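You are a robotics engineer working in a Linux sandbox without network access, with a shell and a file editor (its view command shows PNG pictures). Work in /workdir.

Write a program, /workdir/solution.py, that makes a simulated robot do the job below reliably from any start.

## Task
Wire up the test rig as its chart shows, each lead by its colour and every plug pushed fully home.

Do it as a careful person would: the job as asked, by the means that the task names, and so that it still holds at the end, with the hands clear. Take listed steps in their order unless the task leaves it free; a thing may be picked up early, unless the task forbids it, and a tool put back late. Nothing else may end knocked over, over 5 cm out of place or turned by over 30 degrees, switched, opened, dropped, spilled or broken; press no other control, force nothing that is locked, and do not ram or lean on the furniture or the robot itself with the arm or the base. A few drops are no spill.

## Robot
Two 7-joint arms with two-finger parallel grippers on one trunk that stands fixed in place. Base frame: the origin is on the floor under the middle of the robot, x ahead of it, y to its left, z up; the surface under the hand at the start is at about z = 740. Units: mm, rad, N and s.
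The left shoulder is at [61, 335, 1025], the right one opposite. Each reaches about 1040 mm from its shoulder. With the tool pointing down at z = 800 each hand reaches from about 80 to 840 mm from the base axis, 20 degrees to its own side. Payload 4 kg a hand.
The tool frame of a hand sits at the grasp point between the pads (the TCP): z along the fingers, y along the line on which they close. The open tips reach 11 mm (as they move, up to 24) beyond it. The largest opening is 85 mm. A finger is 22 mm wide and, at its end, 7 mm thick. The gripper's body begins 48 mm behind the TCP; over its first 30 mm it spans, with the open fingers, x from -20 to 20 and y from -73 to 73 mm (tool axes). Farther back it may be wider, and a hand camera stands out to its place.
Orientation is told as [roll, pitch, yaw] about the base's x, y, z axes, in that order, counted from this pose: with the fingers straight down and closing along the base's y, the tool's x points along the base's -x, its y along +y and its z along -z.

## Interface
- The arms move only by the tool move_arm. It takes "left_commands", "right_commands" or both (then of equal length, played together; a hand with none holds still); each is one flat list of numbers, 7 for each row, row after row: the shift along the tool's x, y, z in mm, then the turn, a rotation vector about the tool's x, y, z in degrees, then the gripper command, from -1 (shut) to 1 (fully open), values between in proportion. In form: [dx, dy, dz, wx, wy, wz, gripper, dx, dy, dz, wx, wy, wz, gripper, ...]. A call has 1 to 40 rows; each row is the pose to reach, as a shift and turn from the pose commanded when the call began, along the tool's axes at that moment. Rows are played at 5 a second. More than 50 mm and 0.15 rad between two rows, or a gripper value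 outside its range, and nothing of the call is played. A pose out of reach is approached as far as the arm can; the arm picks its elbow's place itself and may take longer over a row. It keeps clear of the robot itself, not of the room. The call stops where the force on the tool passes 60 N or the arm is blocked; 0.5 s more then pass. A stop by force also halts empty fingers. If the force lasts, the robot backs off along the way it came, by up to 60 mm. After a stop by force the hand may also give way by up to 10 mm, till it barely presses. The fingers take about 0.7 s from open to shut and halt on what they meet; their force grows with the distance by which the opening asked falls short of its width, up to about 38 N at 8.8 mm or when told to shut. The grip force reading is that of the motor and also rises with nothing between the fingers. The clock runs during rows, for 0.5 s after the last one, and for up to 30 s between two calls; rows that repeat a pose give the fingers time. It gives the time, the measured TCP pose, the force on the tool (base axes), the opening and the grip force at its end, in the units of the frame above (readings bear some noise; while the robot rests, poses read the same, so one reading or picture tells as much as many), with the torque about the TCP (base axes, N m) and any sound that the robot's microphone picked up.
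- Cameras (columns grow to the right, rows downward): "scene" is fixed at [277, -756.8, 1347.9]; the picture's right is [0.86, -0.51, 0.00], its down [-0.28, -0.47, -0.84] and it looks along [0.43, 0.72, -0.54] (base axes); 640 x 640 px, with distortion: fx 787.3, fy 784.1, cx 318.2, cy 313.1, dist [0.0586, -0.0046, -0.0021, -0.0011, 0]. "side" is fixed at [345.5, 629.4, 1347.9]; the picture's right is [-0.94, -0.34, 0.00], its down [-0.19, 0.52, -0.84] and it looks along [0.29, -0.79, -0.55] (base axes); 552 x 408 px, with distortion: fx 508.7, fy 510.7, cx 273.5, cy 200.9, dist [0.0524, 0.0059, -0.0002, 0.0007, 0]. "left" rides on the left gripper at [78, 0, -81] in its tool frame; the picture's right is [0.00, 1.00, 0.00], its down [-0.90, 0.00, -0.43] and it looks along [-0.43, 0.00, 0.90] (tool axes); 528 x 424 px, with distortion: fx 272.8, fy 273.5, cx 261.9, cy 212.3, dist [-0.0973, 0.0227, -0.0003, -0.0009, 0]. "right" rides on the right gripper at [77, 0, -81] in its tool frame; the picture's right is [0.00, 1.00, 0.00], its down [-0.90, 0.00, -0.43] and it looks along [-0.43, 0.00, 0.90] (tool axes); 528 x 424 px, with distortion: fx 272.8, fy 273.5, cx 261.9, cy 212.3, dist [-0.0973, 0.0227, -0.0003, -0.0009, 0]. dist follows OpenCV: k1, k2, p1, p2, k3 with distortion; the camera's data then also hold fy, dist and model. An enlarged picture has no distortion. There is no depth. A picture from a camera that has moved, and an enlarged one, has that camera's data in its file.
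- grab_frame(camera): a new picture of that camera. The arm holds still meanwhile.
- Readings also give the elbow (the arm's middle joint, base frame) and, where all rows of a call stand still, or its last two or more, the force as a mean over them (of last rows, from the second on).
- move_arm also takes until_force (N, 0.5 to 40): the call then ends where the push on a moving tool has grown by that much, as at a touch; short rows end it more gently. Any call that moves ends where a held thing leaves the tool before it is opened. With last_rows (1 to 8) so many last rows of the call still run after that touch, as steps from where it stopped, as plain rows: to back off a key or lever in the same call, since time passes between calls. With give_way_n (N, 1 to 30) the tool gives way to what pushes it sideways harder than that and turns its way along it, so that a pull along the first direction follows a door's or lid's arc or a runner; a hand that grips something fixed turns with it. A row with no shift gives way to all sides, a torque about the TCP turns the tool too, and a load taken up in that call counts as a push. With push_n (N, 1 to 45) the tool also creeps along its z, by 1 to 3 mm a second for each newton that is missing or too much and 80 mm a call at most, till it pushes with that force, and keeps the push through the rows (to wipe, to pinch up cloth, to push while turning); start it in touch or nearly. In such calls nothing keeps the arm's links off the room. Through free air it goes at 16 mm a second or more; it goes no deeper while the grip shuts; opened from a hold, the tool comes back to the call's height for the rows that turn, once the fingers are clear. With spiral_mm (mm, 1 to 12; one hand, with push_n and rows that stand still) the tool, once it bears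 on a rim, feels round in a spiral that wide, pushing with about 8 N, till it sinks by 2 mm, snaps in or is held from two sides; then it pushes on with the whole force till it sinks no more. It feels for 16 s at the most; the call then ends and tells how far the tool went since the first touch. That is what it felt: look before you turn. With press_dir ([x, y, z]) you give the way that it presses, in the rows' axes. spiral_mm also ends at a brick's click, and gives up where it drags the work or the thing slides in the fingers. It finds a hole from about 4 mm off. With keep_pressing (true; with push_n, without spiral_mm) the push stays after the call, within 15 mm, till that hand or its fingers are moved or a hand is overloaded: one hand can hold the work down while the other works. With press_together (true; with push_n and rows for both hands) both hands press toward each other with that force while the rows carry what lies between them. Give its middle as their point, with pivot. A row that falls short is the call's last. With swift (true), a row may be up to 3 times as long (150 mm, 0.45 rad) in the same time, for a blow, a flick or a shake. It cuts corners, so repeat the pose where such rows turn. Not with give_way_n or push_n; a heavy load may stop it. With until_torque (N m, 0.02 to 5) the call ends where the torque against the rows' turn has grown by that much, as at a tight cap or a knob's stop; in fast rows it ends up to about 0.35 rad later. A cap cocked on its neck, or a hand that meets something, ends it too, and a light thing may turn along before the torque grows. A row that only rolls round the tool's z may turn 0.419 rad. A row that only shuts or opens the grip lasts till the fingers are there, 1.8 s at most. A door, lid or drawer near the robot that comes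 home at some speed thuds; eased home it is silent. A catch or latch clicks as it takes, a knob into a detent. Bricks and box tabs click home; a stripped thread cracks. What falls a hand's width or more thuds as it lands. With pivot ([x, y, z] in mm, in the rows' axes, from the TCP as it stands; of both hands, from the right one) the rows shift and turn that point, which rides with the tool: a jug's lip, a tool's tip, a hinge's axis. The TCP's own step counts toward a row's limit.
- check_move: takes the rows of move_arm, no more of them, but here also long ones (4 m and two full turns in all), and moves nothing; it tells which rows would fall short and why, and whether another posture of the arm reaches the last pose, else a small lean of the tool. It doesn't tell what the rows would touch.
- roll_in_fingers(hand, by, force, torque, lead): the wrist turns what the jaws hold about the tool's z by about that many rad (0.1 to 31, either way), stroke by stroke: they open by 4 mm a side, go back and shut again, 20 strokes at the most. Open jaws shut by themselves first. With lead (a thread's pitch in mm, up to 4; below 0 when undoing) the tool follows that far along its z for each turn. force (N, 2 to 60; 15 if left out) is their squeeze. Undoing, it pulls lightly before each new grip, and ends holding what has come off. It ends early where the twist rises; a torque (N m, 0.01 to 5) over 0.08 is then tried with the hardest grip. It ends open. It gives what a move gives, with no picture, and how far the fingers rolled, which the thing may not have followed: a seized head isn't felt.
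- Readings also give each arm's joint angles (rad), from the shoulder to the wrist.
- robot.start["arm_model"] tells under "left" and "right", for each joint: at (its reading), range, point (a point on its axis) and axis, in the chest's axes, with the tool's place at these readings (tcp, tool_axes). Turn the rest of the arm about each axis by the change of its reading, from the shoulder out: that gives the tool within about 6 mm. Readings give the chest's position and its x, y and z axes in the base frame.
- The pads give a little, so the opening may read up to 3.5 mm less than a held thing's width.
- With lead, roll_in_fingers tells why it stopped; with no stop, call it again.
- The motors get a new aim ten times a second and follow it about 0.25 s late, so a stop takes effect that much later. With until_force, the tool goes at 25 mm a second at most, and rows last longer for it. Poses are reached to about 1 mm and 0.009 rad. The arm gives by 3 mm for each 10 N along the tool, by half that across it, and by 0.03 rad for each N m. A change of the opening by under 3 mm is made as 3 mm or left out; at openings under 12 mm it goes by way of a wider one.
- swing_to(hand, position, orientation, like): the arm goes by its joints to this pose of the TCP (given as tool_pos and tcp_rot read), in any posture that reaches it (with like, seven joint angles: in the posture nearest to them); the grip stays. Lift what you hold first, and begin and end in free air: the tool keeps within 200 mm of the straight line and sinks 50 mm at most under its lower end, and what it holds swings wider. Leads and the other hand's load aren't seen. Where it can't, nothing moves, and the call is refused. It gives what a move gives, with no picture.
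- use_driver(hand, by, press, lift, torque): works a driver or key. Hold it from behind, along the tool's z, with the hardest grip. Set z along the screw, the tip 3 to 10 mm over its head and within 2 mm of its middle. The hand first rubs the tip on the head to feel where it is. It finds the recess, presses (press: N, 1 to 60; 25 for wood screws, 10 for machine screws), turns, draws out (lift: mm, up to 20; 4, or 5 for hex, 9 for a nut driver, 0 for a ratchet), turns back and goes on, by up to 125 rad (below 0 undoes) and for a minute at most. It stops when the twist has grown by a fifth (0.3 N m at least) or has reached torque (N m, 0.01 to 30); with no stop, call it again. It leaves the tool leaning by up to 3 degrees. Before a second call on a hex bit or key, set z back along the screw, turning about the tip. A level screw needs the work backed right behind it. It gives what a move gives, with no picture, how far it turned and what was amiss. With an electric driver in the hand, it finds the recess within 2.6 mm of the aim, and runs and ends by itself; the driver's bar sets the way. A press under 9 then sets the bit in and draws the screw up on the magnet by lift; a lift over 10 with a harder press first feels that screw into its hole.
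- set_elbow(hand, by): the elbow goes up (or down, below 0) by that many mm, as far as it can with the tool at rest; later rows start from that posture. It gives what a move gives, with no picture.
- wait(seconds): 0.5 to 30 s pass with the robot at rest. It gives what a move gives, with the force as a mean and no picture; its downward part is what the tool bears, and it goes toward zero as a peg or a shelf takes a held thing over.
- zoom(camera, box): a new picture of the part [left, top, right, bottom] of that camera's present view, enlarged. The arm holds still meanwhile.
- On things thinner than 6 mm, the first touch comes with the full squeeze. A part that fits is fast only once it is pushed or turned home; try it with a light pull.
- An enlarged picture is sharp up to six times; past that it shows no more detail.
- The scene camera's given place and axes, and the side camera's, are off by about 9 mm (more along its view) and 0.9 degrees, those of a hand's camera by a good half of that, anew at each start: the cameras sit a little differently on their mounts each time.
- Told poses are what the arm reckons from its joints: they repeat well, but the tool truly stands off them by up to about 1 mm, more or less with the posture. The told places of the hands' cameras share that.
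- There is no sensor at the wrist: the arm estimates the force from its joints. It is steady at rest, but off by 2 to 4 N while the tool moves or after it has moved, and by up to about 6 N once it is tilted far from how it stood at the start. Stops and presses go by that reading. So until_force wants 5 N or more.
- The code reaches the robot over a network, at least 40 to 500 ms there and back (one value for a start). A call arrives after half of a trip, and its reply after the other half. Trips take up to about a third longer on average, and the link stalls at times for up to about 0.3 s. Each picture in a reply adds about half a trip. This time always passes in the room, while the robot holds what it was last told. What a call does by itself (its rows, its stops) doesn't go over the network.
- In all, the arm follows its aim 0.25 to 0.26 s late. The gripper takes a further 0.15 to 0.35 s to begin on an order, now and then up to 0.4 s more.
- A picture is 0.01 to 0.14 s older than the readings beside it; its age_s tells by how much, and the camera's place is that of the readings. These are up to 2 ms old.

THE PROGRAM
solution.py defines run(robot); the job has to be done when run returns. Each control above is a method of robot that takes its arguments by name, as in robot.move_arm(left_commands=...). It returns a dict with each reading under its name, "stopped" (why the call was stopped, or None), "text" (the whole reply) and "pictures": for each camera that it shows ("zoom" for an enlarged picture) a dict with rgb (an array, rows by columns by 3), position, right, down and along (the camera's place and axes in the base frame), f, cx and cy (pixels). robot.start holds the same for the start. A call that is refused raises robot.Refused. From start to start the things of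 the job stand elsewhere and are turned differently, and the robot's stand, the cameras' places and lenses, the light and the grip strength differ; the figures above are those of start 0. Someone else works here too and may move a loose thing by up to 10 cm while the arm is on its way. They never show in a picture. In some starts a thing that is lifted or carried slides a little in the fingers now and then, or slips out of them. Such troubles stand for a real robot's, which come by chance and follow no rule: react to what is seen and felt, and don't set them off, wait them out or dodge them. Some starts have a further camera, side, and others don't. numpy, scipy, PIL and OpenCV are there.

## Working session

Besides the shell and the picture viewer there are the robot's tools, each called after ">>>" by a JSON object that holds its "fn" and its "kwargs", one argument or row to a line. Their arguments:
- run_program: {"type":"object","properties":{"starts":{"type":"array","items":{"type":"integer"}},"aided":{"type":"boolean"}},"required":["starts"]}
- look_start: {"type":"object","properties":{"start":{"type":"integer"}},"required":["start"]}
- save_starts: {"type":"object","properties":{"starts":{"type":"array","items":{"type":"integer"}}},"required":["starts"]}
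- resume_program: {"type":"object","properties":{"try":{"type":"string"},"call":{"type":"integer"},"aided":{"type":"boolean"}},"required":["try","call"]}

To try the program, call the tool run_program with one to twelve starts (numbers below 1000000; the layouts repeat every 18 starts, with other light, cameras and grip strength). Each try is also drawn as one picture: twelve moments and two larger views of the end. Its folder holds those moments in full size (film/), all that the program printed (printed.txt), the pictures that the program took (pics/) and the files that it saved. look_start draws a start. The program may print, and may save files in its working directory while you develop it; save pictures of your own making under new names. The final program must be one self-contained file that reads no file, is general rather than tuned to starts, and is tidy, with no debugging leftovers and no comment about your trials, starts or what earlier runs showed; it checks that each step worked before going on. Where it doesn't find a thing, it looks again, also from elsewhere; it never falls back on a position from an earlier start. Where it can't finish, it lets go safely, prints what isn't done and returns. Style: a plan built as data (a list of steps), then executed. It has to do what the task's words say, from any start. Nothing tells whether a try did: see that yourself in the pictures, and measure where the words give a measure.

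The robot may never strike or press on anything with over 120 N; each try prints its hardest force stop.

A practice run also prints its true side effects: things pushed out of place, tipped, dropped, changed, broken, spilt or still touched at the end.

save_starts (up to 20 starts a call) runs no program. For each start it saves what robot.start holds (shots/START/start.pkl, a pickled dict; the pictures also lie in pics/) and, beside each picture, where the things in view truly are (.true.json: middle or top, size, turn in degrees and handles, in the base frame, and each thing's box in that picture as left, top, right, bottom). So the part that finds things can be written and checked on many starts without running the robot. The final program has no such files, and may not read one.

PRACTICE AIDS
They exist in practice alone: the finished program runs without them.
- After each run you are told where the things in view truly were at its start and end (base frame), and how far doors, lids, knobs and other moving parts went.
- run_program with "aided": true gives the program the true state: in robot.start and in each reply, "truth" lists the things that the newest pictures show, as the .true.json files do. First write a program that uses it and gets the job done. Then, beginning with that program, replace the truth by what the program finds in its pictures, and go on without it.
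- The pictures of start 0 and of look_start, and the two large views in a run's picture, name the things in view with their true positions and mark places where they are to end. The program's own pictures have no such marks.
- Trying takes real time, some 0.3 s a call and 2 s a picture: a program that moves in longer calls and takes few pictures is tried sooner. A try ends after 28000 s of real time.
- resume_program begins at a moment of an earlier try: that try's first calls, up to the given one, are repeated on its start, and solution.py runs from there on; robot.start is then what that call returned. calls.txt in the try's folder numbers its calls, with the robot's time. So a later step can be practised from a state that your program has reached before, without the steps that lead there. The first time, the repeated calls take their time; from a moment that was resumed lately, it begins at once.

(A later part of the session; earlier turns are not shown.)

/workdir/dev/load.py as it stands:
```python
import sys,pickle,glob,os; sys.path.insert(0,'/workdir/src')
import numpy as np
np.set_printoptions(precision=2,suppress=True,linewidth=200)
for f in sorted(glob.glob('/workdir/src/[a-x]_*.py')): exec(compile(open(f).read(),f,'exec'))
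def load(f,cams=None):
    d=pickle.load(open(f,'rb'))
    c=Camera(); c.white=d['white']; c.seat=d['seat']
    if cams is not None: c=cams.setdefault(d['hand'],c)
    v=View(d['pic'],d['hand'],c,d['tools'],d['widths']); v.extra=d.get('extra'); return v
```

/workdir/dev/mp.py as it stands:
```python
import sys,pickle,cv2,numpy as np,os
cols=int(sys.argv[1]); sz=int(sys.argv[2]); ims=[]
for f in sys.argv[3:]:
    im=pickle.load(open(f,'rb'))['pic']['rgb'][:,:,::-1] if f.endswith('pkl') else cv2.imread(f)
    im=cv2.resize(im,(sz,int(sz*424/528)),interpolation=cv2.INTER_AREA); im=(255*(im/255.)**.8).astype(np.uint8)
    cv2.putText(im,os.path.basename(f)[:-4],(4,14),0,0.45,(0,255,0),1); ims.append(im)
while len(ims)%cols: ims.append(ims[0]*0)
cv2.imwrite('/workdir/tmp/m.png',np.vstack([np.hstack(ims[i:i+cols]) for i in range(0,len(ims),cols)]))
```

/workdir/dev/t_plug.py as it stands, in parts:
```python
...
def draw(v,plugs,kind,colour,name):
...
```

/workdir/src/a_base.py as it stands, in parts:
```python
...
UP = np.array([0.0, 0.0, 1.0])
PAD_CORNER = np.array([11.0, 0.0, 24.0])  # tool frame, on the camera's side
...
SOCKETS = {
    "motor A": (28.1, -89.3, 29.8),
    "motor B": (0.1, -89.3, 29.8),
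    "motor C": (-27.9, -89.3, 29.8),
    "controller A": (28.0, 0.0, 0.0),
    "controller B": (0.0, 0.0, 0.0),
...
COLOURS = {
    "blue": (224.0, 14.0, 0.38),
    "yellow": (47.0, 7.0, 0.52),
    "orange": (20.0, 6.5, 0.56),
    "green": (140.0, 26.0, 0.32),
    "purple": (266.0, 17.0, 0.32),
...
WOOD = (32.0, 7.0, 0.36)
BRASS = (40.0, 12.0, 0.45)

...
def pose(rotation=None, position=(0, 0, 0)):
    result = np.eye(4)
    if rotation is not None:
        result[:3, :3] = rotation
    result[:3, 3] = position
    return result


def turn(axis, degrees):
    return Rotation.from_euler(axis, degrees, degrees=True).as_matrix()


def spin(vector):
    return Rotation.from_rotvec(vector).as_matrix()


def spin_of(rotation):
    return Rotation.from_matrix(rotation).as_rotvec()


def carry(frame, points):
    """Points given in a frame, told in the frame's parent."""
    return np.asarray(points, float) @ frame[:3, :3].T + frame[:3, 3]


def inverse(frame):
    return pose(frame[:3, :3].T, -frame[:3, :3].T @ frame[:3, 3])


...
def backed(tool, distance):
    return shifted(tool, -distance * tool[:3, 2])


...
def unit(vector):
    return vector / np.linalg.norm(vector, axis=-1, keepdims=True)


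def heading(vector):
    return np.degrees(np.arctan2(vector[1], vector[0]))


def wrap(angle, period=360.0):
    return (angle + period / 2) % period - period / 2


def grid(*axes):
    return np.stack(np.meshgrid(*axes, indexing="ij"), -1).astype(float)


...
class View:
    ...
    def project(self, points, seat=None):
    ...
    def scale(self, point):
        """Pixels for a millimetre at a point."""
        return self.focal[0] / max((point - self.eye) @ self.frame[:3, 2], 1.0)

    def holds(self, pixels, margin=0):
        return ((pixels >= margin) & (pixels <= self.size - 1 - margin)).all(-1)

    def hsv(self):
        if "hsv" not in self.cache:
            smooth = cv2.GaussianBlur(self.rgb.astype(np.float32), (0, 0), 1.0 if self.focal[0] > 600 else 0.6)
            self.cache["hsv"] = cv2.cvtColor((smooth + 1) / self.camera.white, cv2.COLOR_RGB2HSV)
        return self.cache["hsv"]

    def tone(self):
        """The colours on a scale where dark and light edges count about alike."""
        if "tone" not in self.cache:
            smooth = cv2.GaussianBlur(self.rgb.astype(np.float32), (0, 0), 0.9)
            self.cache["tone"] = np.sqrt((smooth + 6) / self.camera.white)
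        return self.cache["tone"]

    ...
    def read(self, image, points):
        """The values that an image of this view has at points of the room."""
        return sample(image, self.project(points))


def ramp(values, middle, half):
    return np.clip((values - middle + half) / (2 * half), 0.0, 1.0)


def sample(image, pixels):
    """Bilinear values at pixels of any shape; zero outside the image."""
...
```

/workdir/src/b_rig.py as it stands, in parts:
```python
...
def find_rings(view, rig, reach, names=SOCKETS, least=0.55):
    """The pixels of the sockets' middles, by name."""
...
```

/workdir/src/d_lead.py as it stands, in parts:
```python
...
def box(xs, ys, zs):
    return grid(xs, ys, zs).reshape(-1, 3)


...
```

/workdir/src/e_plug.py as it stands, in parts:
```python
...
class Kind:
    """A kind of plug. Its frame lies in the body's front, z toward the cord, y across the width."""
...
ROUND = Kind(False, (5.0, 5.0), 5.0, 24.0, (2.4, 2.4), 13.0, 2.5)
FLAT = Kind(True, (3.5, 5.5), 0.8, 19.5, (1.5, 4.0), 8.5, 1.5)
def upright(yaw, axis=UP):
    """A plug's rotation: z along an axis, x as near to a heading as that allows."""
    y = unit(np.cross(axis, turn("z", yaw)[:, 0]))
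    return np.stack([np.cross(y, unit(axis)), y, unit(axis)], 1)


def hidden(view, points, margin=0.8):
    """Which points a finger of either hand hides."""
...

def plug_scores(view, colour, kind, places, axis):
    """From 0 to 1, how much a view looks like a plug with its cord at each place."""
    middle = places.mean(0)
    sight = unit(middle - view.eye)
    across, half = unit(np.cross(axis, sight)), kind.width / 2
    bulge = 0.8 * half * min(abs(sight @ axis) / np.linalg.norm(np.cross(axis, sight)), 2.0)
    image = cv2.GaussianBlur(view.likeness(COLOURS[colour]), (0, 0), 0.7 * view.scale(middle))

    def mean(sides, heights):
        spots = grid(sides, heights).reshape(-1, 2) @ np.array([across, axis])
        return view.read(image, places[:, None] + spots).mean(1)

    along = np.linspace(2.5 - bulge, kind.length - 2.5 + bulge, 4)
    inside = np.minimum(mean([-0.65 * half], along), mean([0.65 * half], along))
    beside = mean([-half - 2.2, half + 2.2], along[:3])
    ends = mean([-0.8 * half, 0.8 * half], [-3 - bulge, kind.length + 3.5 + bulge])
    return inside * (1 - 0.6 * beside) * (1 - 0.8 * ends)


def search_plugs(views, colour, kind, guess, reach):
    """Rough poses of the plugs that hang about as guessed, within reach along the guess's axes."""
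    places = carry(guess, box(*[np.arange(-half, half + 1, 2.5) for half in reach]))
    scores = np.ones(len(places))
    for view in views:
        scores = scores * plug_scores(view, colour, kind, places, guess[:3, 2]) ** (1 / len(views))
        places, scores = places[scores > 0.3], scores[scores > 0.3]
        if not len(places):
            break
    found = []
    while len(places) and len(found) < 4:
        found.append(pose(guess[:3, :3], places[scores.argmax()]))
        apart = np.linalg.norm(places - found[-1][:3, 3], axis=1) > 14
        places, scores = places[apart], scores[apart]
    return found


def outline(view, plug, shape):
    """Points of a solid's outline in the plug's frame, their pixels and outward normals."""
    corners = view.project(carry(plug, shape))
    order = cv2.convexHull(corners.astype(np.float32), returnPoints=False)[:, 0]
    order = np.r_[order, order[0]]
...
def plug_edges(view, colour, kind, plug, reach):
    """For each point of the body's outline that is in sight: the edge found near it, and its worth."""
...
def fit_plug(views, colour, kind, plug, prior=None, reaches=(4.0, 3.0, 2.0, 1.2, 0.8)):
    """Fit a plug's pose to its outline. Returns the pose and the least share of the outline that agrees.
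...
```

```bash
cd /workdir/dev; cat > t_plug2.py <<'E'
from t_plug import *
outs=[]
for run in ('010_start0','010_start14'):
    fs=sorted(glob.glob('/workdir/runs/%s/0*.pkl'%run))
    for i,f in enumerate(fs):
        if '_near' not in f and '_held' not in f: continue
        hand=f[:-4].split('_')[-1]
        vs=[load(f)]; c=vs[0].extra['colour']; kind=FLAT if c in('green','purple') else ROUND
        tool=vs[0].tools[hand]; corner=carry(backed(tool,-40 if '_near' in f else 0),PAD_CORNER); yaw=heading(-tool[:3,0])
        tr=min(vs[0].extra['truth'],key=lambda t:np.linalg.norm(t[0]-corner))
        p,q=fit_plug(vs,c,kind,pose(upright(yaw),tr[0]+[1,-1,-5.5]))
        cen=carry(p,[0,0,5.5])
        print(run,os.path.basename(f),'   q %.2f'%q,'err',turn('z',-yaw)@(cen-tr[0]),'tilt %.0f/%d'%(np.degrees(np.arccos(p[2,2])),tr[2]),'yaw %.0f/%d'%(wrap(heading(p[:3,0])-yaw,180),wrap(tr[1]-yaw+90,180)))
        outs.append(draw(vs[0],[p],kind,c,'/workdir/tmp/p_%s_%02d.png'%(run[4:],i)))
os.system('python3 /workdir/dev/mp.py 5 400 '+' '.join(outs))
E
python3 t_plug2.py
```

```text
010_start0 005_blue_near_left.pkl    q 0.99 err [-2.69  0.08  2.71] tilt 12/5 yaw 1/0
010_start0 006_blue_held_left.pkl    q 0.89 err [-5.32  0.26  3.51] tilt 6/3 yaw 0/0
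010_start0 009_blue_near2_right.pkl    q 1.00 err [-5.35 -0.2   2.99] tilt 21/13 yaw -0/89
010_start0 024_yellow_near_left.pkl    q 1.00 err [-2.19  0.58  2.61] tilt 11/5 yaw -0/-1
010_start0 025_yellow_held_left.pkl    q 0.81 err [-1.72  0.49  2.23] tilt 13/2 yaw 3/0
010_start0 028_yellow_near2_right.pkl    q 1.00 err [-5.09 -0.89  2.85] tilt 22/14 yaw 3/87
010_start0 043_green_near_right.pkl    q 1.00 err [-0.44 -0.2  -0.03] tilt 5/1 yaw 1/0
010_start0 044_green_held_right.pkl    q 0.98 err [ 3.03 -1.06 -1.57] tilt 11/1 yaw 4/0
010_start0 057_purple_near_right.pkl    q 1.00 err [-1.26 -0.86  0.38] tilt 2/1 yaw 7/8
010_start0 058_purple_held_right.pkl    q 0.81 err [ 3.36 -0.89 -1.72] tilt 8/2 yaw 3/1
010_start14 005_blue_near_left.pkl    q 0.70 err [2.27 0.39 4.88] tilt 23/23 yaw -3/0
010_start14 006_blue_held_left.pkl    q 1.00 err [-5.4   0.23  3.29] tilt 4/6 yaw -2/0
010_start14 009_blue_near2_right.pkl    q 0.96 err [-3.33 -0.45  2.38] tilt 15/7 yaw 2/82
010_start14 024_yellow_near_left.pkl    q 1.00 err [-2.35  0.3   2.92] tilt 16/12 yaw 4/9
010_start14 025_yellow_held_left.pkl    q 1.00 err [2.08 0.28 0.21] tilt 4/4 yaw 1/11
010_start14 028_yellow_near2_right.pkl    q 1.00 err [-3.34 -1.03  2.95] tilt 17/14 yaw -4/-81
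010_start14 043_green_near_right.pkl    q 1.00 err [-0.98 -1.02  0.02] tilt 5/2 yaw 2/1
010_start14 044_green_held_right.pkl    q 0.85 err [ 4.65 -1.04 -1.17] tilt 6/2 yaw 4/1
010_start14 057_purple_near_right.pkl    q 1.00 err [-1.21 -1.28  0.72] tilt 3/1 yaw 3/4
010_start14 058_purple_held_right.pkl    q 1.00 err [ 2.96 -0.71 -1.22] tilt 11/1 yaw 1/0
```

View /workdir/tmp/m.png

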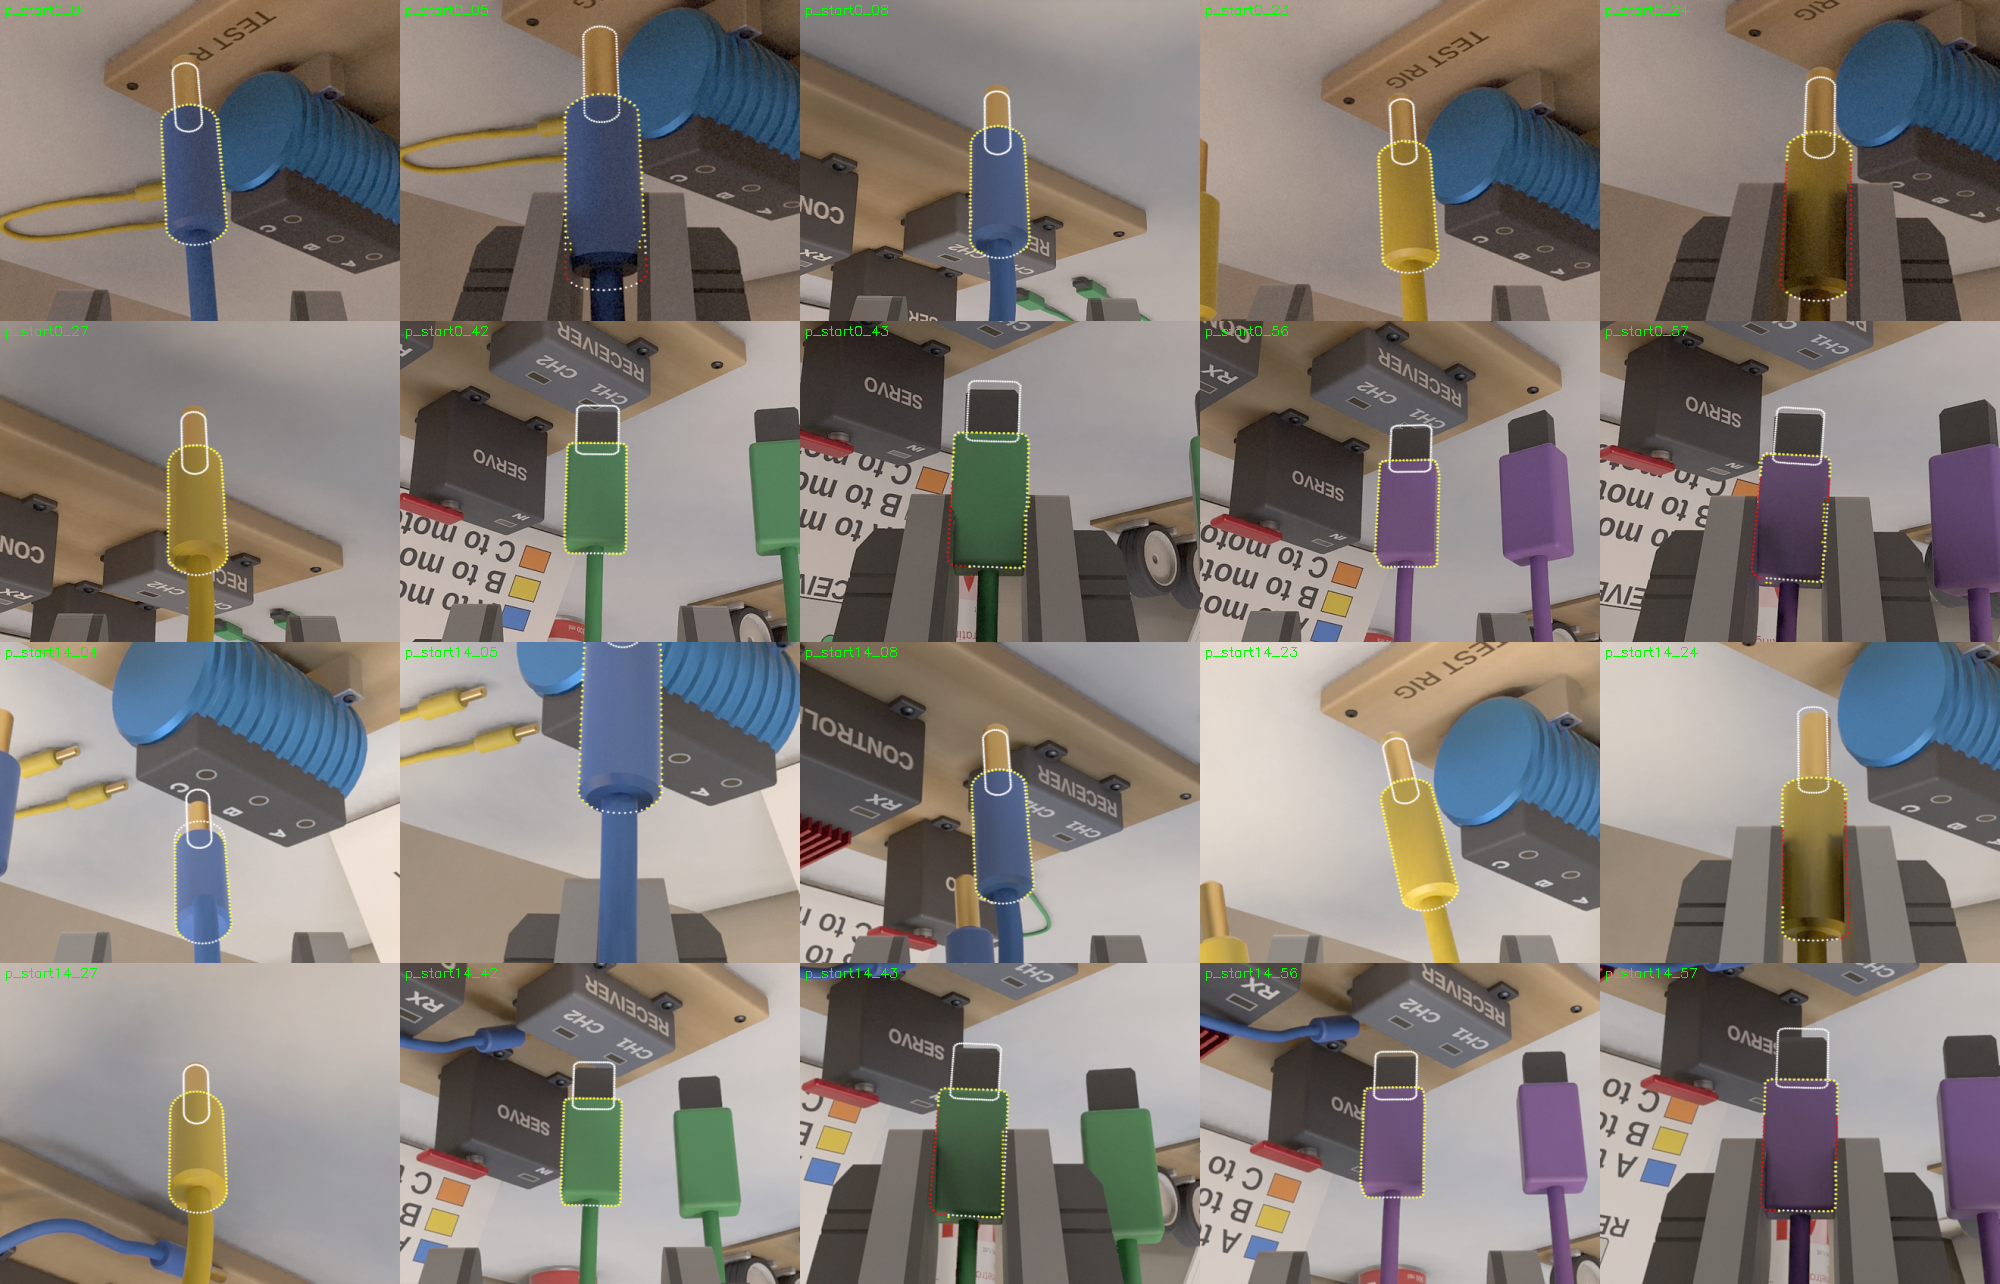

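```bash
cd /workdir/dev; cat > t_dims.py <<'E'
from t_plug import *
def solid2(halves, corner, low, high, c0, c1):
    angles = np.radians(np.arange(5, 360, 10))
    ring = np.c_[np.cos(angles), np.sin(angles)]
    core = np.sign(ring) * np.subtract(halves, corner)
    levels = ((c0, low), (0, low + c0), (0, high - c1), (c1, high))
    return np.vstack([np.c_[core + ring * (corner - cut), np.full(len(ring), z)] for cut, z in levels])
data=[]
for run in ('010_start0','010_start14'):
    for f in sorted(glob.glob('/workdir/runs/%s/0*_near*.pkl'%run)):
        if run.endswith('14') and '005' in f: continue
        hand=f[:-4].split('_')[-1]
        v=load(f); c=v.extra['colour']
        tool=v.tools[hand]; corner=carry(backed(tool,-40),PAD_CORNER); yaw=heading(-tool[:3,0])
        tr=min(v.extra['truth'],key=lambda t:np.linalg.norm(t[0]-corner))
        data.append((v,c,yaw,tr))
def trial(flat,hx,hy,corner,L,c0,c1,off):
    kind=Kind(flat,(hx,hy),corner,L,(2.4,2.4),13,2.5 if not flat else 1.5); kind.body=solid2((hx,hy),corner,0,L,c0,c1)
    E=[]
    for v,c,yaw,tr in data:
        if (c in('green','purple'))!=flat: continue
        p,q=fit_plug([v],c,kind,pose(upright(yaw),tr[0]+[0,0,-5.5]))
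        pts,e,n,w=plug_edges(v,c,kind,p,0.8); r=((v.project(carry(p,pts))-e)*n).sum(1)/v.scale(p[:3,3])
        err=carry(p,[0,0,off])-tr[0]; s=unit(p[:3,3]-v.eye); up=unit(UP-s*s[2])
        E.append([err@s,err@up,np.degrees(np.arccos(p[2,2]))-tr[2],1000*np.sqrt(np.mean(np.minimum(r**2,.1)))])
    E=np.array(E); print(hx,hy,corner,L,c0,c1,'depth,up,tilt,rms',E.mean(0),E.std(0))
for hy in (5,5.2,5.25):
  for L in (22,23,24):
    trial(False,hy,hy,hy,L,.5,1,5.5)
for c0,c1 in((.3,.5),(.8,.8),(1,1),(.5,1.5)): trial(False,5.2,5.2,5.2,23,c0,c1,5.5)
for hx in (3,3.5,4):
  for L in (19,19.5,20): trial(True,hx,5.5,.8,L,.5,.5,5.5)
E
python3 t_dims.py; python3 - <<'E'
import json
for t in json.load(open('/workdir/shots/0/pics/000_scene.true.json')) if True else []:
    print(t)
E
```

```text
5 5 5 22 0.5 1 depth,up,tilt,rms [-7.98  0.88 -1.96 85.26] [ 0.67  0.48  2.38 16.38]
5 5 5 23 0.5 1 depth,up,tilt,rms [-6.04  0.82  0.52 74.61] [ 0.96  0.49  1.21 22.4 ]
5 5 5 24 0.5 1 depth,up,tilt,rms [-4.95  0.74  4.44 88.27] [ 1.03  0.48  1.71 30.99]
5.2 5.2 5.2 22 0.5 1 depth,up,tilt,rms [ -5.09   0.9   -3.11 146.25] [ 2.46  0.45  3.93 41.16]
5.2 5.2 5.2 23 0.5 1 depth,up,tilt,rms [-0.98  0.88 -1.48 82.72] [ 1.05  0.48  1.91 15.61]
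5.2 5.2 5.2 24 0.5 1 depth,up,tilt,rms [ 0.69  0.82  1.05 78.74] [ 1.12  0.49  1.3  23.38]
5.25 5.25 5.25 22 0.5 1 depth,up,tilt,rms [ -4.5    0.92  -2.97 165.37] [ 2.87  0.47  4.28 45.56]
5.25 5.25 5.25 23 0.5 1 depth,up,tilt,rms [-0.1   0.89 -1.98 91.76] [ 1.31  0.48  2.36 19.25]
5.25 5.25 5.25 24 0.5 1 depth,up,tilt,rms [ 2.09  0.84  0.28 79.68] [ 1.29  0.49  1.11 18.81]
5.2 5.2 5.2 23 0.3 0.5 depth,up,tilt,rms [ 0.1   0.99 -0.02 79.63] [ 1.12  0.49  1.02 19.04]
5.2 5.2 5.2 23 0.8 0.8 depth,up,tilt,rms [-0.91  0.67 -1.63 81.51] [ 1.05  0.48  2.26 15.46]
5.2 5.2 5.2 23 1 1 depth,up,tilt,rms [-1.52  0.54 -1.61 89.69] [ 1.13  0.47  3.96 18.32]
5.2 5.2 5.2 23 0.5 1.5 depth,up,tilt,rms [ -2.74   0.9   -2.3  105.71] [ 1.6   0.47  3.05 23.39]
3 5.5 0.8 19 0.5 0.5 depth,up,tilt,rms [ -5.7   -0.38   5.23 153.43] [ 1.7   0.21  1.75 35.27]
3 5.5 0.8 19.5 0.5 0.5 depth,up,tilt,rms [-2.78 -0.39  5.47 93.45] [0.8  0.17 1.76 9.53]
3 5.5 0.8 20 0.5 0.5 depth,up,tilt,rms [-0.41 -0.43  2.16 62.78] [ 0.28  0.17  1.16 11.8 ]
3.5 5.5 0.8 19 0.5 0.5 depth,up,tilt,rms [ -2.72  -0.19   3.02 109.4 ] [ 1.81  0.2   0.94 11.45]
3.5 5.5 0.8 19.5 0.5 0.5 depth,up,tilt,rms [-0.99 -0.2   2.73 62.08] [0.41 0.18 1.13 6.11]
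3.5 5.5 0.8 20 0.5 0.5 depth,up,tilt,rms [ 1.06 -0.23  1.29 51.02] [ 0.57  0.17  0.64 14.6 ]
4 5.5 0.8 19 0.5 0.5 depth,up,tilt,rms [-1.61  0.05  1.44 79.3 ] [0.66 0.18 0.58 7.55]
4 5.5 0.8 19.5 0.5 0.5 depth,up,tilt,rms [ 0.92  0.02  0.85 52.28] [0.34 0.16 0.63 8.95]
4 5.5 0.8 20 0.5 0.5 depth,up,tilt,rms [ 2.36 -0.    5.13 59.13] [ 0.94  0.17  2.23 11.93]
time_s
things
```

```bash
cd /workdir; sed -i 's/^ROUND = .*/ROUND = Kind(False, (5.2, 5.2), 5.2, 23.5, (2.4, 2.4), 13.0, 2.5)/; s/^FLAT = .*/FLAT = Kind(True, (3.5, 5.5), 0.8, 19.8, (1.5, 4.0), 8.5, 1.5)/' src/e_plug.py
cd dev; cat > t_plug3.py <<'E'
from t_plug import *
outs=[]
for run in ('010_start0','010_start14'):
    fs=sorted(glob.glob('/workdir/runs/%s/0*.pkl'%run))
    for i,f in enumerate(fs):
        if not f.endswith('left.pkl') or not ('hover' in f or 'show' in f): continue
        tag=f.split('_')[-2]; hand='left' if tag.endswith('left') else 'right'
        g=[g for g in fs[i:] if g.endswith(tag+'_right.pkl')][0]
        vs=[load(f),load(g)]; c=vs[0].extra['colour']; kind=FLAT if c in('green','purple') else ROUND
        tool=vs[0].tools[hand]; corner=carry(tool,PAD_CORNER); yaw=heading(-tool[:3,0])
        if vs[0].widths[hand]<9: continue
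        tr=min(vs[0].extra['truth'],key=lambda t:np.linalg.norm(t[0]-corner))
        sh=[]
        if 'hover' in f:
            rig=vs[0].extra['rig']; s=vs[0].extra['socket']
            for v in vs:
                r=find_rings(v,rig,3.0,[s])
                if r: d=r[s]-v.project(carry(rig,SOCKETS[s])); sh.append(d/v.scale(corner)); v.centre=v.centre+d
        def prior(p):
            l=inverse(tool)@p; return [l[1,3]/0.7,l[1,2]/0.02,l[1,0]/0.03]
        res=[]
        for d in ([0,0,-5.5],[2,0,-3],[-2,1,-8]):
            p,q=fit_plug(vs,c,kind,pose(upright(yaw),tr[0]+turn('z',yaw)@d),prior); res.append(carry(p,kind.tip))
        cen=carry(p,[0,0,5.5]); l=inverse(tool)@p
        print(run,os.path.basename(f),'q %.2f'%q,'err',turn('z',-yaw)@(cen-tr[0]),'tilt %.1f/%d'%(np.degrees(np.arccos(p[2,2])),tr[2]),'inhand',l[:3,3],'ring',np.ravel(sh),'spread',np.ptp(res,axis=0))
        for k,v in enumerate(vs): outs.append(draw(v,[p],kind,c,'/workdir/tmp/p_%s_%02d_%d.png'%(run[4:],i,k)))
os.system('python3 /workdir/dev/mp.py 4 480 '+' '.join(outs[:16]))
E
python3 t_plug3.py
```

```text
010_start0 010_blue_showleft_left.pkl q 0.82 err [0.92 0.75 0.56] tilt 0.4/3 inhand [21.31 -0.11 25.89] ring [] spread [0.04 0.05 0.01]
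010_start0 016_blue_hoverleft_left.pkl q 0.98 err [ 0.58 -0.7   0.67] tilt 2.9/4 inhand [21.35 -1.29 25.77] ring [ 0.57 -0.05 -0.34 -0.38] spread [0.01 0.   0.01]
010_start0 029_yellow_showleft_left.pkl q 0.96 err [ 0.71 -0.03  0.27] tilt 0.8/2 inhand [10.12 -0.01 34.05] ring [] spread [0.01 0.01 0.  ]
010_start0 035_yellow_hoverleft_left.pkl q 0.83 err [ 0.58 -0.3   0.81] tilt 1.2/2 inhand [ 9.67 -0.65 33.33] ring [ 0.48  0.14 -0.36 -0.36] spread [0.03 0.01 0.  ]
010_start14 011_blue_showright_left.pkl q 0.60 err [-0.65 -0.66  0.95] tilt 7.3/7 inhand [12.35 -0.8  32.07] ring [] spread [0.03 0.03 0.01]
010_start14 014_blue_hoverright_left.pkl q 0.61 err [-0.5  -1.49  0.47] tilt 2.5/7 inhand [13.3 -1.4 31.7] ring [0.42 0.4 ] spread [0.63 0.25 0.11]
010_start14 029_yellow_showleft_left.pkl q 0.74 err [ 0.67 -0.43  1.65] tilt 0.6/2 inhand [ 9.46 -0.03 33.85] ring [] spread [0.02 0.01 0.01]
010_start14 035_yellow_hoverleft_left.pkl q 0.25 err [-0.55  0.46  1.79] tilt 16.3/22 inhand [13.32  0.04 27.66] ring [-0.13 -0.19] spread [1.75 0.84 0.53]
```

View /workdir/tmp/m.png

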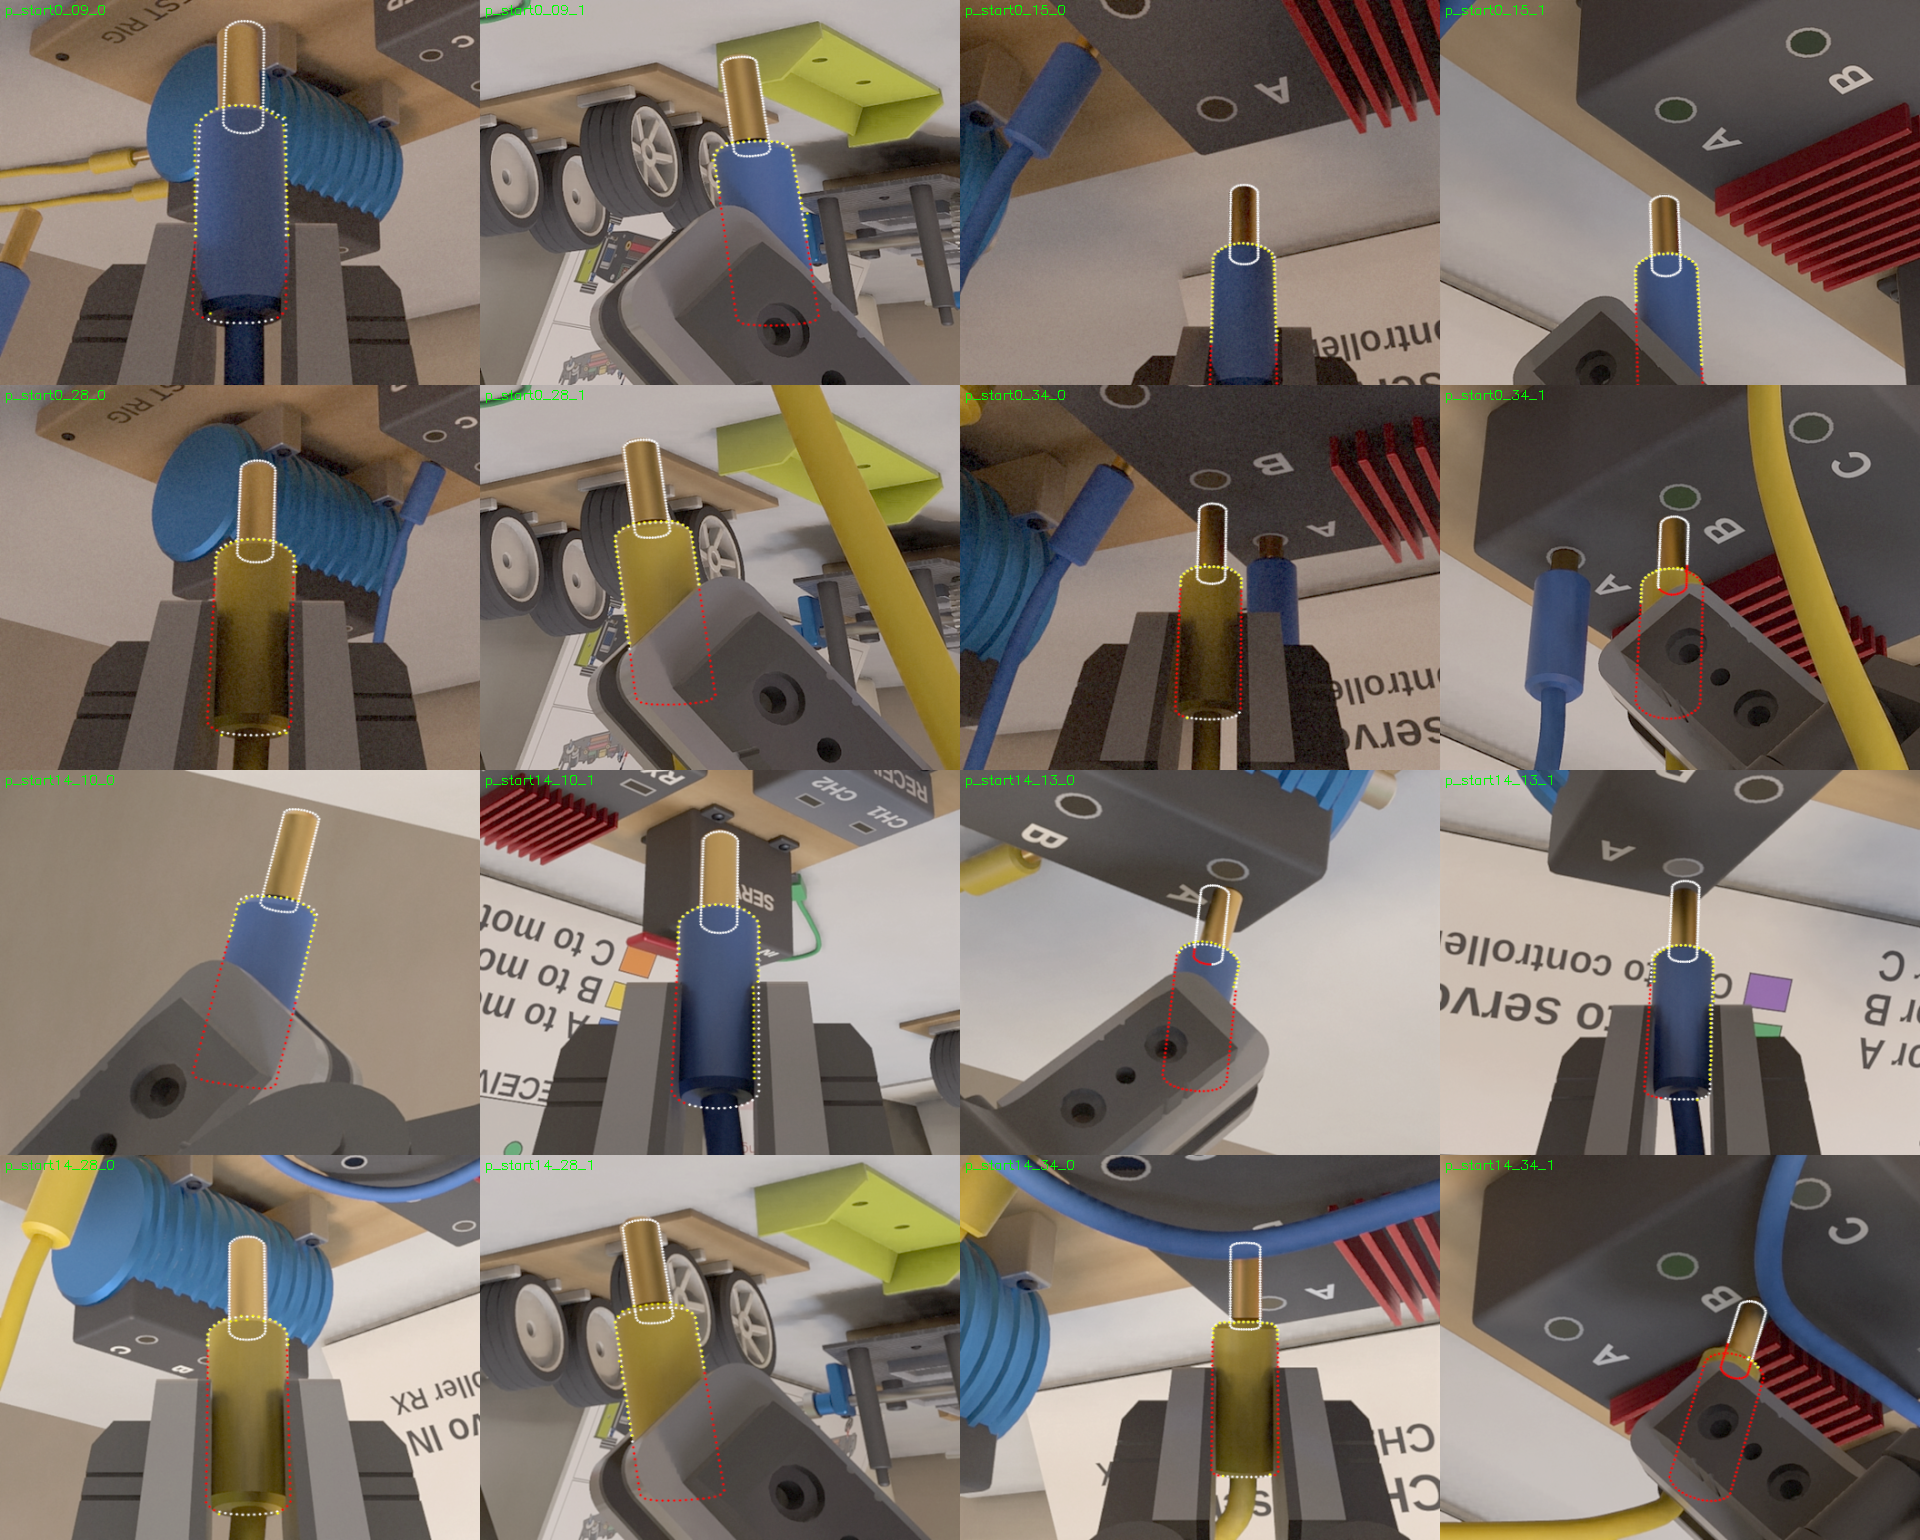

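```bash
cd /workdir; python3 - <<'E'
s=open('src/e_plug.py').read()
a=s.index('def plug_scores'); 
s=s[:a]+'''def plug_scores(view, colour, kind, places, axis):
    """From 0 to 1, how much a view looks like a plug's body at each place."""
    middle = places.mean(0)
    sight = unit(middle - view.eye)
    across, half = unit(np.cross(axis, sight)), kind.width / 2
    bulge = 0.8 * half * min(abs(sight @ axis) / np.linalg.norm(np.cross(axis, sight)), 2.0)
    image = cv2.GaussianBlur(view.likeness(COLOURS[colour]), (0, 0), 0.7 * view.scale(middle))

    def mean(sides, heights):
        spots = grid(sides, heights).reshape(-1, 2) @ np.array([across, axis])
        return view.read(image, places[:, None] + spots).mean(1)

    along = np.linspace(2.5 - bulge, kind.length - 2.5 + bulge, 4)
    inside = np.minimum(mean([-0.65 * half], along), mean([0.65 * half], along))
    beside = mean([-half - 2.2, half + 2.2], along[:3])
    ends = mean([-0.8 * half, 0.8 * half], [-3 - bulge, kind.length + 3.5 + bulge])
    return inside * (1 - 0.6 * beside) * (1 - 0.8 * ends)


def search_plugs(view, colour, kind, guess, reach):
    """Rough poses of the plugs that stand about as guessed, within reach of it across the line of sight."""
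    sight = unit(guess[:3, 3] - view.eye)
    across = unit(np.cross(guess[:3, 2], sight))
    span = np.arange(-reach, reach + 1, 1.5)
    places = guess[:3, 3] + box([-25, 0, 30], span, span) @ np.array([sight, across, np.cross(sight, across)])
    axes = [spin(np.radians(angle) * sight) @ guess[:3, 2] for angle in (0, -14, 14)]
    scores = np.array([plug_scores(view, colour, kind, places, axis) for axis in axes])
    leans, scores, pixels, found = scores.argmax(0), scores.max(0), view.project(places), []
    while scores.max() > 0.35 and len(found) < 3:
        best = scores.argmax()
        found.append(pose(upright(heading(guess[:3, 0]), axes[leans[best]]), places[best]))
        scores[np.linalg.norm(pixels - pixels[best], axis=1) < 10 * view.scale(places[best])] = 0
    return found


def outline(view, plug, shape, count):
    """Points of a solid's outline in the plug's frame, their pixels and outward normals."""
    corners = view.project(carry(plug, shape))
    order = cv2.convexHull(corners.astype(np.float32), returnPoints=False)[:, 0]
    order = np.r_[order, order[0]]
    run = np.r_[0, np.cumsum(np.linalg.norm(np.diff(corners[order], axis=0), axis=1))]
    stops = np.linspace(0, run[-1], count, endpoint=False)
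    points = np.stack([np.interp(stops, run, column) for column in shape[order].T], 1)
    pixels = view.project(carry(plug, points))
    normals = unit((np.roll(pixels, -1, 0) - np.roll(pixels, 1, 0))[:, ::-1] * [1, -1] + 1e-9)
    return points, pixels, normals * np.sign(((pixels - pixels.mean(0)) * normals).sum())


def edges_near(view, likeness, pixels, normals, scale, reach):
    """The pixels where a colour ends, sought along the normals, and their worth from 0 to 1."""
    steps = np.linspace(-reach, reach, 41)

    def profile(image, shift):
        return sample(image, pixels[:, None] + normals[:, None] * ((steps + shift) * scale)[:, None])

    near, far = max(reach / 20, 1.0 / scale), max(0.5, 2.5 / scale, reach / 4)
    change = np.linalg.norm(profile(view.tone(), near) - profile(view.tone(), -near), axis=-1)
    worth = profile(likeness, -far) * (1 - 0.7 * profile(likeness, far))
    best = (np.sqrt(change) * worth * np.exp(-0.5 * (steps / reach) ** 2)).argmax(1)
    weights = (change ** 2 + 1e-9) * (np.abs(steps - steps[best, None]) <= 1.5 * near)
    offsets = scale * (weights * steps).sum(1) / weights.sum(1)
    return pixels + normals * offsets[:, None], (worth * ramp(change, 0.03, 0.02))[np.arange(len(best)), best]


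def plug_edges(view, colour, kind, plug, reach):
    """For the points of a plug's outline that are in sight: the edges found, their normals and worth."""
    scale = view.scale(plug[:3, 3])
    body, pin = outline(view, plug, kind.body, 90), outline(view, plug, kind.pin, 40)
    root = view.project(carry(plug, box([0], [0], kind.length + np.arange(0, 10))))
    off_cord = np.linalg.norm(body[1][:, None] - root, axis=-1).min(1) > (kind.cord + 1.0) * scale
    off_body = ((pin[1][:, None] - body[1]) * body[2]).sum(-1).max(1) > 1.5 * scale
    metal = 1 - ramp(view.hsv()[..., 2], 0.4, 0.1) if kind.flat else view.likeness(BRASS)
    parts = []
    for (points, pixels, normals), likeness, free in ((body, view.likeness(COLOURS[colour]), off_cord),
                                                      (pin, metal, off_body & (reach <= 2))):
        edges, worth = edges_near(view, likeness, pixels, normals, scale, reach)
        keep = free & view.holds(pixels, 3) & ~hidden(view, carry(plug, points))
        parts.append((points[keep], edges[keep], normals[keep], worth[keep]))
    return [np.concatenate(column) for column in zip(*parts)]


def fit_plug(views, colour, kind, plug, prior=None):
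    """Fit a plug's pose to its outline. Returns it, and for each view the share of the body's outline that agrees.

    A prior gives further misses for a pose, in units of their spread.
    """
    for reach in (4.0, 3.0, 2.0, 2.0, 1.2, 0.8):
        found = [plug_edges(view, colour, kind, plug, reach) for view in views]

        def moved(x):
            return plug @ pose(spin(x[3:] / 20), x[:3])

        def misses(trial):
            return [((view.project(carry(trial, points)) - edges) * normals).sum(1) / view.scale(plug[:3, 3])
                    for view, (points, edges, normals, _) in zip(views, found)]

        def costs(x):
            trial = moved(x)
            off = np.concatenate(misses(trial)) / (0.15 * reach)
            off = np.concatenate([part[3] for part in found]) * off / np.sqrt(1 + 0.3 * off ** 2)
            return np.r_[0.5 * off, x / 8, prior(trial) if prior else []]

        plug = moved(least_squares(costs, np.zeros(6), method="lm", max_nfev=50).x)
    agreeing = [((np.abs(miss) < 0.35) & (worth > 0.25))[points[:, 2] > -0.5]
                for miss, (points, _, _, worth) in zip(misses(plug), found)]
    return plug, [agree.sum() / max(len(agree), 12) for agree in agreeing]


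def near_to(expected, shifts, degrees):
    """A prior: the spreads of a plug's shifts and turns from an expected pose, in that pose's axes."""
    back = inverse(expected)

    def prior(plug):
        gap = back @ plug
        return np.r_[gap[:3, 3] / shifts, np.degrees(spin_of(gap[:3, :3])) / degrees]
    return prior


def find_plugs(view, colour, kind, guess, reach):
    """The poses of the plugs that one view shows near a guess; their size tells how far off they are."""
    plugs = []
    for rough in search_plugs(view, colour, kind, guess, reach):
        prior = near_to(rough, 40.0, (15.0, 10.0, 20.0))
        fits = [fit_plug([view], colour, kind, rough @ pose(turn("z", twist)), prior)
                for twist in ((-20, 20) if kind.flat else (0,))]
        plug, (share,) = max(fits, key=lambda fit: fit[1])
        if share > 0.55 and all(np.linalg.norm(plug[:3, 3] - other[:3, 3]) > 8 for other in plugs):
            plugs.append(plug)
    return plugs


'''
open('src/e_plug.py','w').write(s)
s=open('src/a_base.py').read()
s=s.replace("BRASS = (40.0, 12.0, 0.45)","BRASS = (31.0, 12.0, 0.42)")
open('src/a_base.py','w').write(s)
E
cat > dev/t_plug.py <<'E'
from load import *
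import time
def draw(v,plugs,kind,colour,name):
    im=(255*(v.rgb[:,:,::-1]/255.)**.7).astype(np.uint8).copy()
    for p in plugs:
        for sh in (kind.body,kind.pin):
            pts,px,n=outline(v,p,sh,70); hid=hidden(v,carry(p,pts))
            for q,h in zip(px,hid): cv2.circle(im,(int(q[0]*16),int(q[1]*16)),12,(0,0,255) if h else (255,255,255),-1,cv2.LINE_AA,4)
        pts,e,n,w=plug_edges(v,colour,kind,p,0.8)
        for q,ww in zip(e,w):
            if ww>0.25: cv2.circle(im,(int(q[0]*16),int(q[1]*16)),12,(0,255,255),-1,cv2.LINE_AA,4)
    cv2.imwrite(name,im); return name
if __name__=='__main__':
  outs=[]
  for run in ('010_start0','010_start14'):
    fs=sorted(glob.glob('/workdir/runs/%s/0*.pkl'%run))
    for i,f in enumerate(fs):
        if '_near' not in f: continue
        hand=f[:-4].split('_')[-1]
        prev=[g for g in fs[i-2:i] if g.endswith(hand+'.pkl')][0]
        for g,back in ((prev,70),(f,40)):
            v=load(g); c=v.extra['colour']; kind=FLAT if c in('green','purple') else ROUND
            tool=v.tools[hand]; corner=carry(backed(tool,-back),PAD_CORNER); yaw=heading(-tool[:3,0])
            t=time.time(); guess=pose(upright(yaw),corner+[5,-7,-3])
            ps=find_plugs(v,c,kind,guess,55 if back==70 else 25)
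            print(run,os.path.basename(g),'%.2f'%(time.time()-t))
            for p in ps:
                cen=carry(p,[0,0,5.5]); tr=min(v.extra['truth'],key=lambda t:np.linalg.norm(t[0]-cen))
                print('      err',turn('z',-yaw)@(cen-tr[0]),'tilt %.0f/%d'%(np.degrees(np.arccos(p[2,2])),tr[2]),'yaw %.0f/%d'%(wrap(heading(p[:3,0])-yaw,180),wrap(tr[1]-yaw+90,180)))
            outs.append(draw(v,ps,kind,c,'/workdir/tmp/p_%s_%02d_%d.png'%(run[4:],i,back)))
  os.system('python3 /workdir/dev/mp.py 6 330 '+' '.join(outs))
E
cd dev; python3 t_plug.py; cp ../tmp/m.png ../tmp/m1.png; sed -i "s/'q %.2f'%q/'q',np.array(q)/" t_plug3.py; python3 t_plug3.py
```

```text
010_start0 004_blue_hang_left.pkl 0.59
      err [ 4.84 -1.03 -1.34] tilt 10/10 yaw -0/0
      err [ 3.68  0.15 -1.22] tilt 5/6 yaw 2/1
010_start0 005_blue_near_left.pkl 0.44
      err [ 0.62 -0.03  0.79] tilt 6/5 yaw -1/0
010_start0 007_blue_hang2_right.pkl 0.54
      err [ 2.82 -0.37 -1.01] tilt 11/13 yaw -2/89
      err [-8.15 -0.88  3.28] tilt 7/13 yaw -4/89
010_start0 009_blue_near2_right.pkl 0.45
      err [ 0.32 -0.27  0.14] tilt 12/13 yaw 1/89
010_start0 023_yellow_hang_left.pkl 0.35
      err [ 3.9  -2.25 -1.33] tilt 5/5 yaw -2/-1
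      err [ 2.88 -0.24 -1.21] tilt 5/5 yaw 0/-1
010_start0 024_yellow_near_left.pkl 0.51
      err [2.   0.4  0.46] tilt 4/5 yaw -2/-1
010_start0 026_yellow_hang2_right.pkl 0.50
      err [ 3.57 -0.88 -1.92] tilt 13/14 yaw 6/87
      err [-11.93  -0.62   4.46] tilt 7/14 yaw -2/87
010_start0 028_yellow_near2_right.pkl 0.53
      err [ 1.03 -0.96 -0.17] tilt 14/14 yaw 1/87
010_start0 042_green_hang_right.pkl 0.65
      err [ 0.37 -0.27 -0.32] tilt 5/3 yaw 0/1
      err [-0.27 -0.5   0.32] tilt 5/3 yaw 10/9
010_start0 043_green_near_right.pkl 0.77
      err [ 0.26 -0.22 -0.27] tilt 4/1 yaw 1/0
010_start0 056_purple_hang_right.pkl 0.67
      err [-2.86 -0.93  1.12] tilt 1/3 yaw 7/8
      err [-0.13 -0.61 -0.06] tilt 1/3 yaw 28/32
      err [-13.86  -2.1    4.66] tilt 1/3 yaw 7/32
010_start0 057_purple_near_right.pkl 0.70
      err [-0.08 -0.88 -0.23] tilt 1/1 yaw 7/8
      err [-11.61  -1.01   3.86] tilt 2/1 yaw 1/8
      err [-5.01 -1.82  2.34] tilt 2/1 yaw -2/34
010_start14 004_blue_hang_left.pkl 0.50
      err [-14.01   4.1   27.14] tilt 4/18 yaw 3/0
      err [25.03 -0.69 11.22] tilt 14/18 yaw -13/0
010_start14 005_blue_near_left.pkl 0.51
      err [9.56 0.58 3.21] tilt 26/23 yaw 3/0
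010_start14 007_blue_hang2_right.pkl 0.36
      err [ 3.48  0.42 -0.9 ] tilt 4/7 yaw 3/82
      err [-13.26  -2.01   4.31] tilt 5/7 yaw 6/82
010_start14 009_blue_near2_right.pkl 0.37
      err [ 0.96 -0.44  0.16] tilt 7/7 yaw 1/82
010_start14 023_yellow_hang_left.pkl 0.47
      err [ 4.01 -1.73 -1.42] tilt 12/12 yaw -0/8
      err [-14.37   1.81   6.32] tilt 12/12 yaw 21/8
010_start14 024_yellow_near_left.pkl 0.42
      err [2.4  0.38 0.51] tilt 12/12 yaw 2/9
010_start14 026_yellow_hang2_right.pkl 0.24
      err [ 3.62 -1.26 -2.45] tilt 13/14 yaw 3/-81
010_start14 028_yellow_near2_right.pkl 0.13
      err [-18.38  -0.85  15.14] tilt 10/14 yaw -3/-81
010_start14 042_green_hang_right.pkl 0.60
      err [ 0.72 -1.01 -1.44] tilt 5/2 yaw 1/1
      err [ 0.46  0.47 -0.51] tilt 2/1 yaw 6/4
010_start14 043_green_near_right.pkl 0.54
      err [-0.79 -0.99 -0.01] tilt 5/2 yaw 2/1
      err [-0.78 -1.18  0.84] tilt 3/2 yaw 6/4
010_start14 056_purple_hang_right.pkl 0.54
      err [-1.39 -0.7   1.16] tilt 6/2 yaw 1/4
      err [ 1.99 -0.13 -0.3 ] tilt 4/2 yaw 4/2
010_start14 057_purple_near_right.pkl 0.64
      err [-1.83 -1.24  1.07] tilt 5/1 yaw 2/4
010_start0 010_blue_showleft_left.pkl q [0.95 0.95] err [1.01 0.48 0.56] tilt 2.2/3 inhand [21.11 -0.53 26.06] ring [] spread [0. 0. 0.]
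010_start0 016_blue_hoverleft_left.pkl q [1. 1.] err [ 0.57 -0.73  0.69] tilt 3.3/4 inhand [21.33 -1.37 25.75] ring [ 0.57 -0.05 -0.34 -0.38] spread [0.   0.   0.01]
010_start0 029_yellow_showleft_left.pkl q [0.85 0.96] err [ 0.76 -0.07  0.25] tilt 1.2/2 inhand [10.05 -0.08 34.14] ring [] spread [0.01 0.01 0.01]
010_start0 035_yellow_hoverleft_left.pkl q [0.88 1.  ] err [ 0.48 -0.31  0.8 ] tilt 0.5/2 inhand [ 9.63 -0.65 33.37] ring [ 0.48  0.14 -0.36 -0.36] spread [0.   0.01 0.  ]
010_start14 011_blue_showright_left.pkl q [0.95 0.6 ] err [-0.65 -0.66  0.96] tilt 7.5/7 inhand [12.33 -0.79 32.07] ring [] spread [0.02 0.04 0.01]
010_start14 014_blue_hoverright_left.pkl q [0.36 0.53] err [-0.99 -1.3   0.98] tilt 6.7/7 inhand [12.72 -1.37 31.47] ring [0.42 0.4 ] spread [0.02 0.01 0.01]
010_start14 029_yellow_showleft_left.pkl q [0.54 0.96] err [ 0.82 -0.64  1.35] tilt 1.8/2 inhand [ 9.47 -0.18 34.25] ring [] spread [0.03 0.03 0.19]
010_start14 035_yellow_hoverleft_left.pkl q [0.68 0.17] err [-1.89  0.7   3.36] tilt 3.9/22 inhand [12.01  0.34 26.98] ring [-0.13 -0.19] spread [4.91 2.15 1.66]
```

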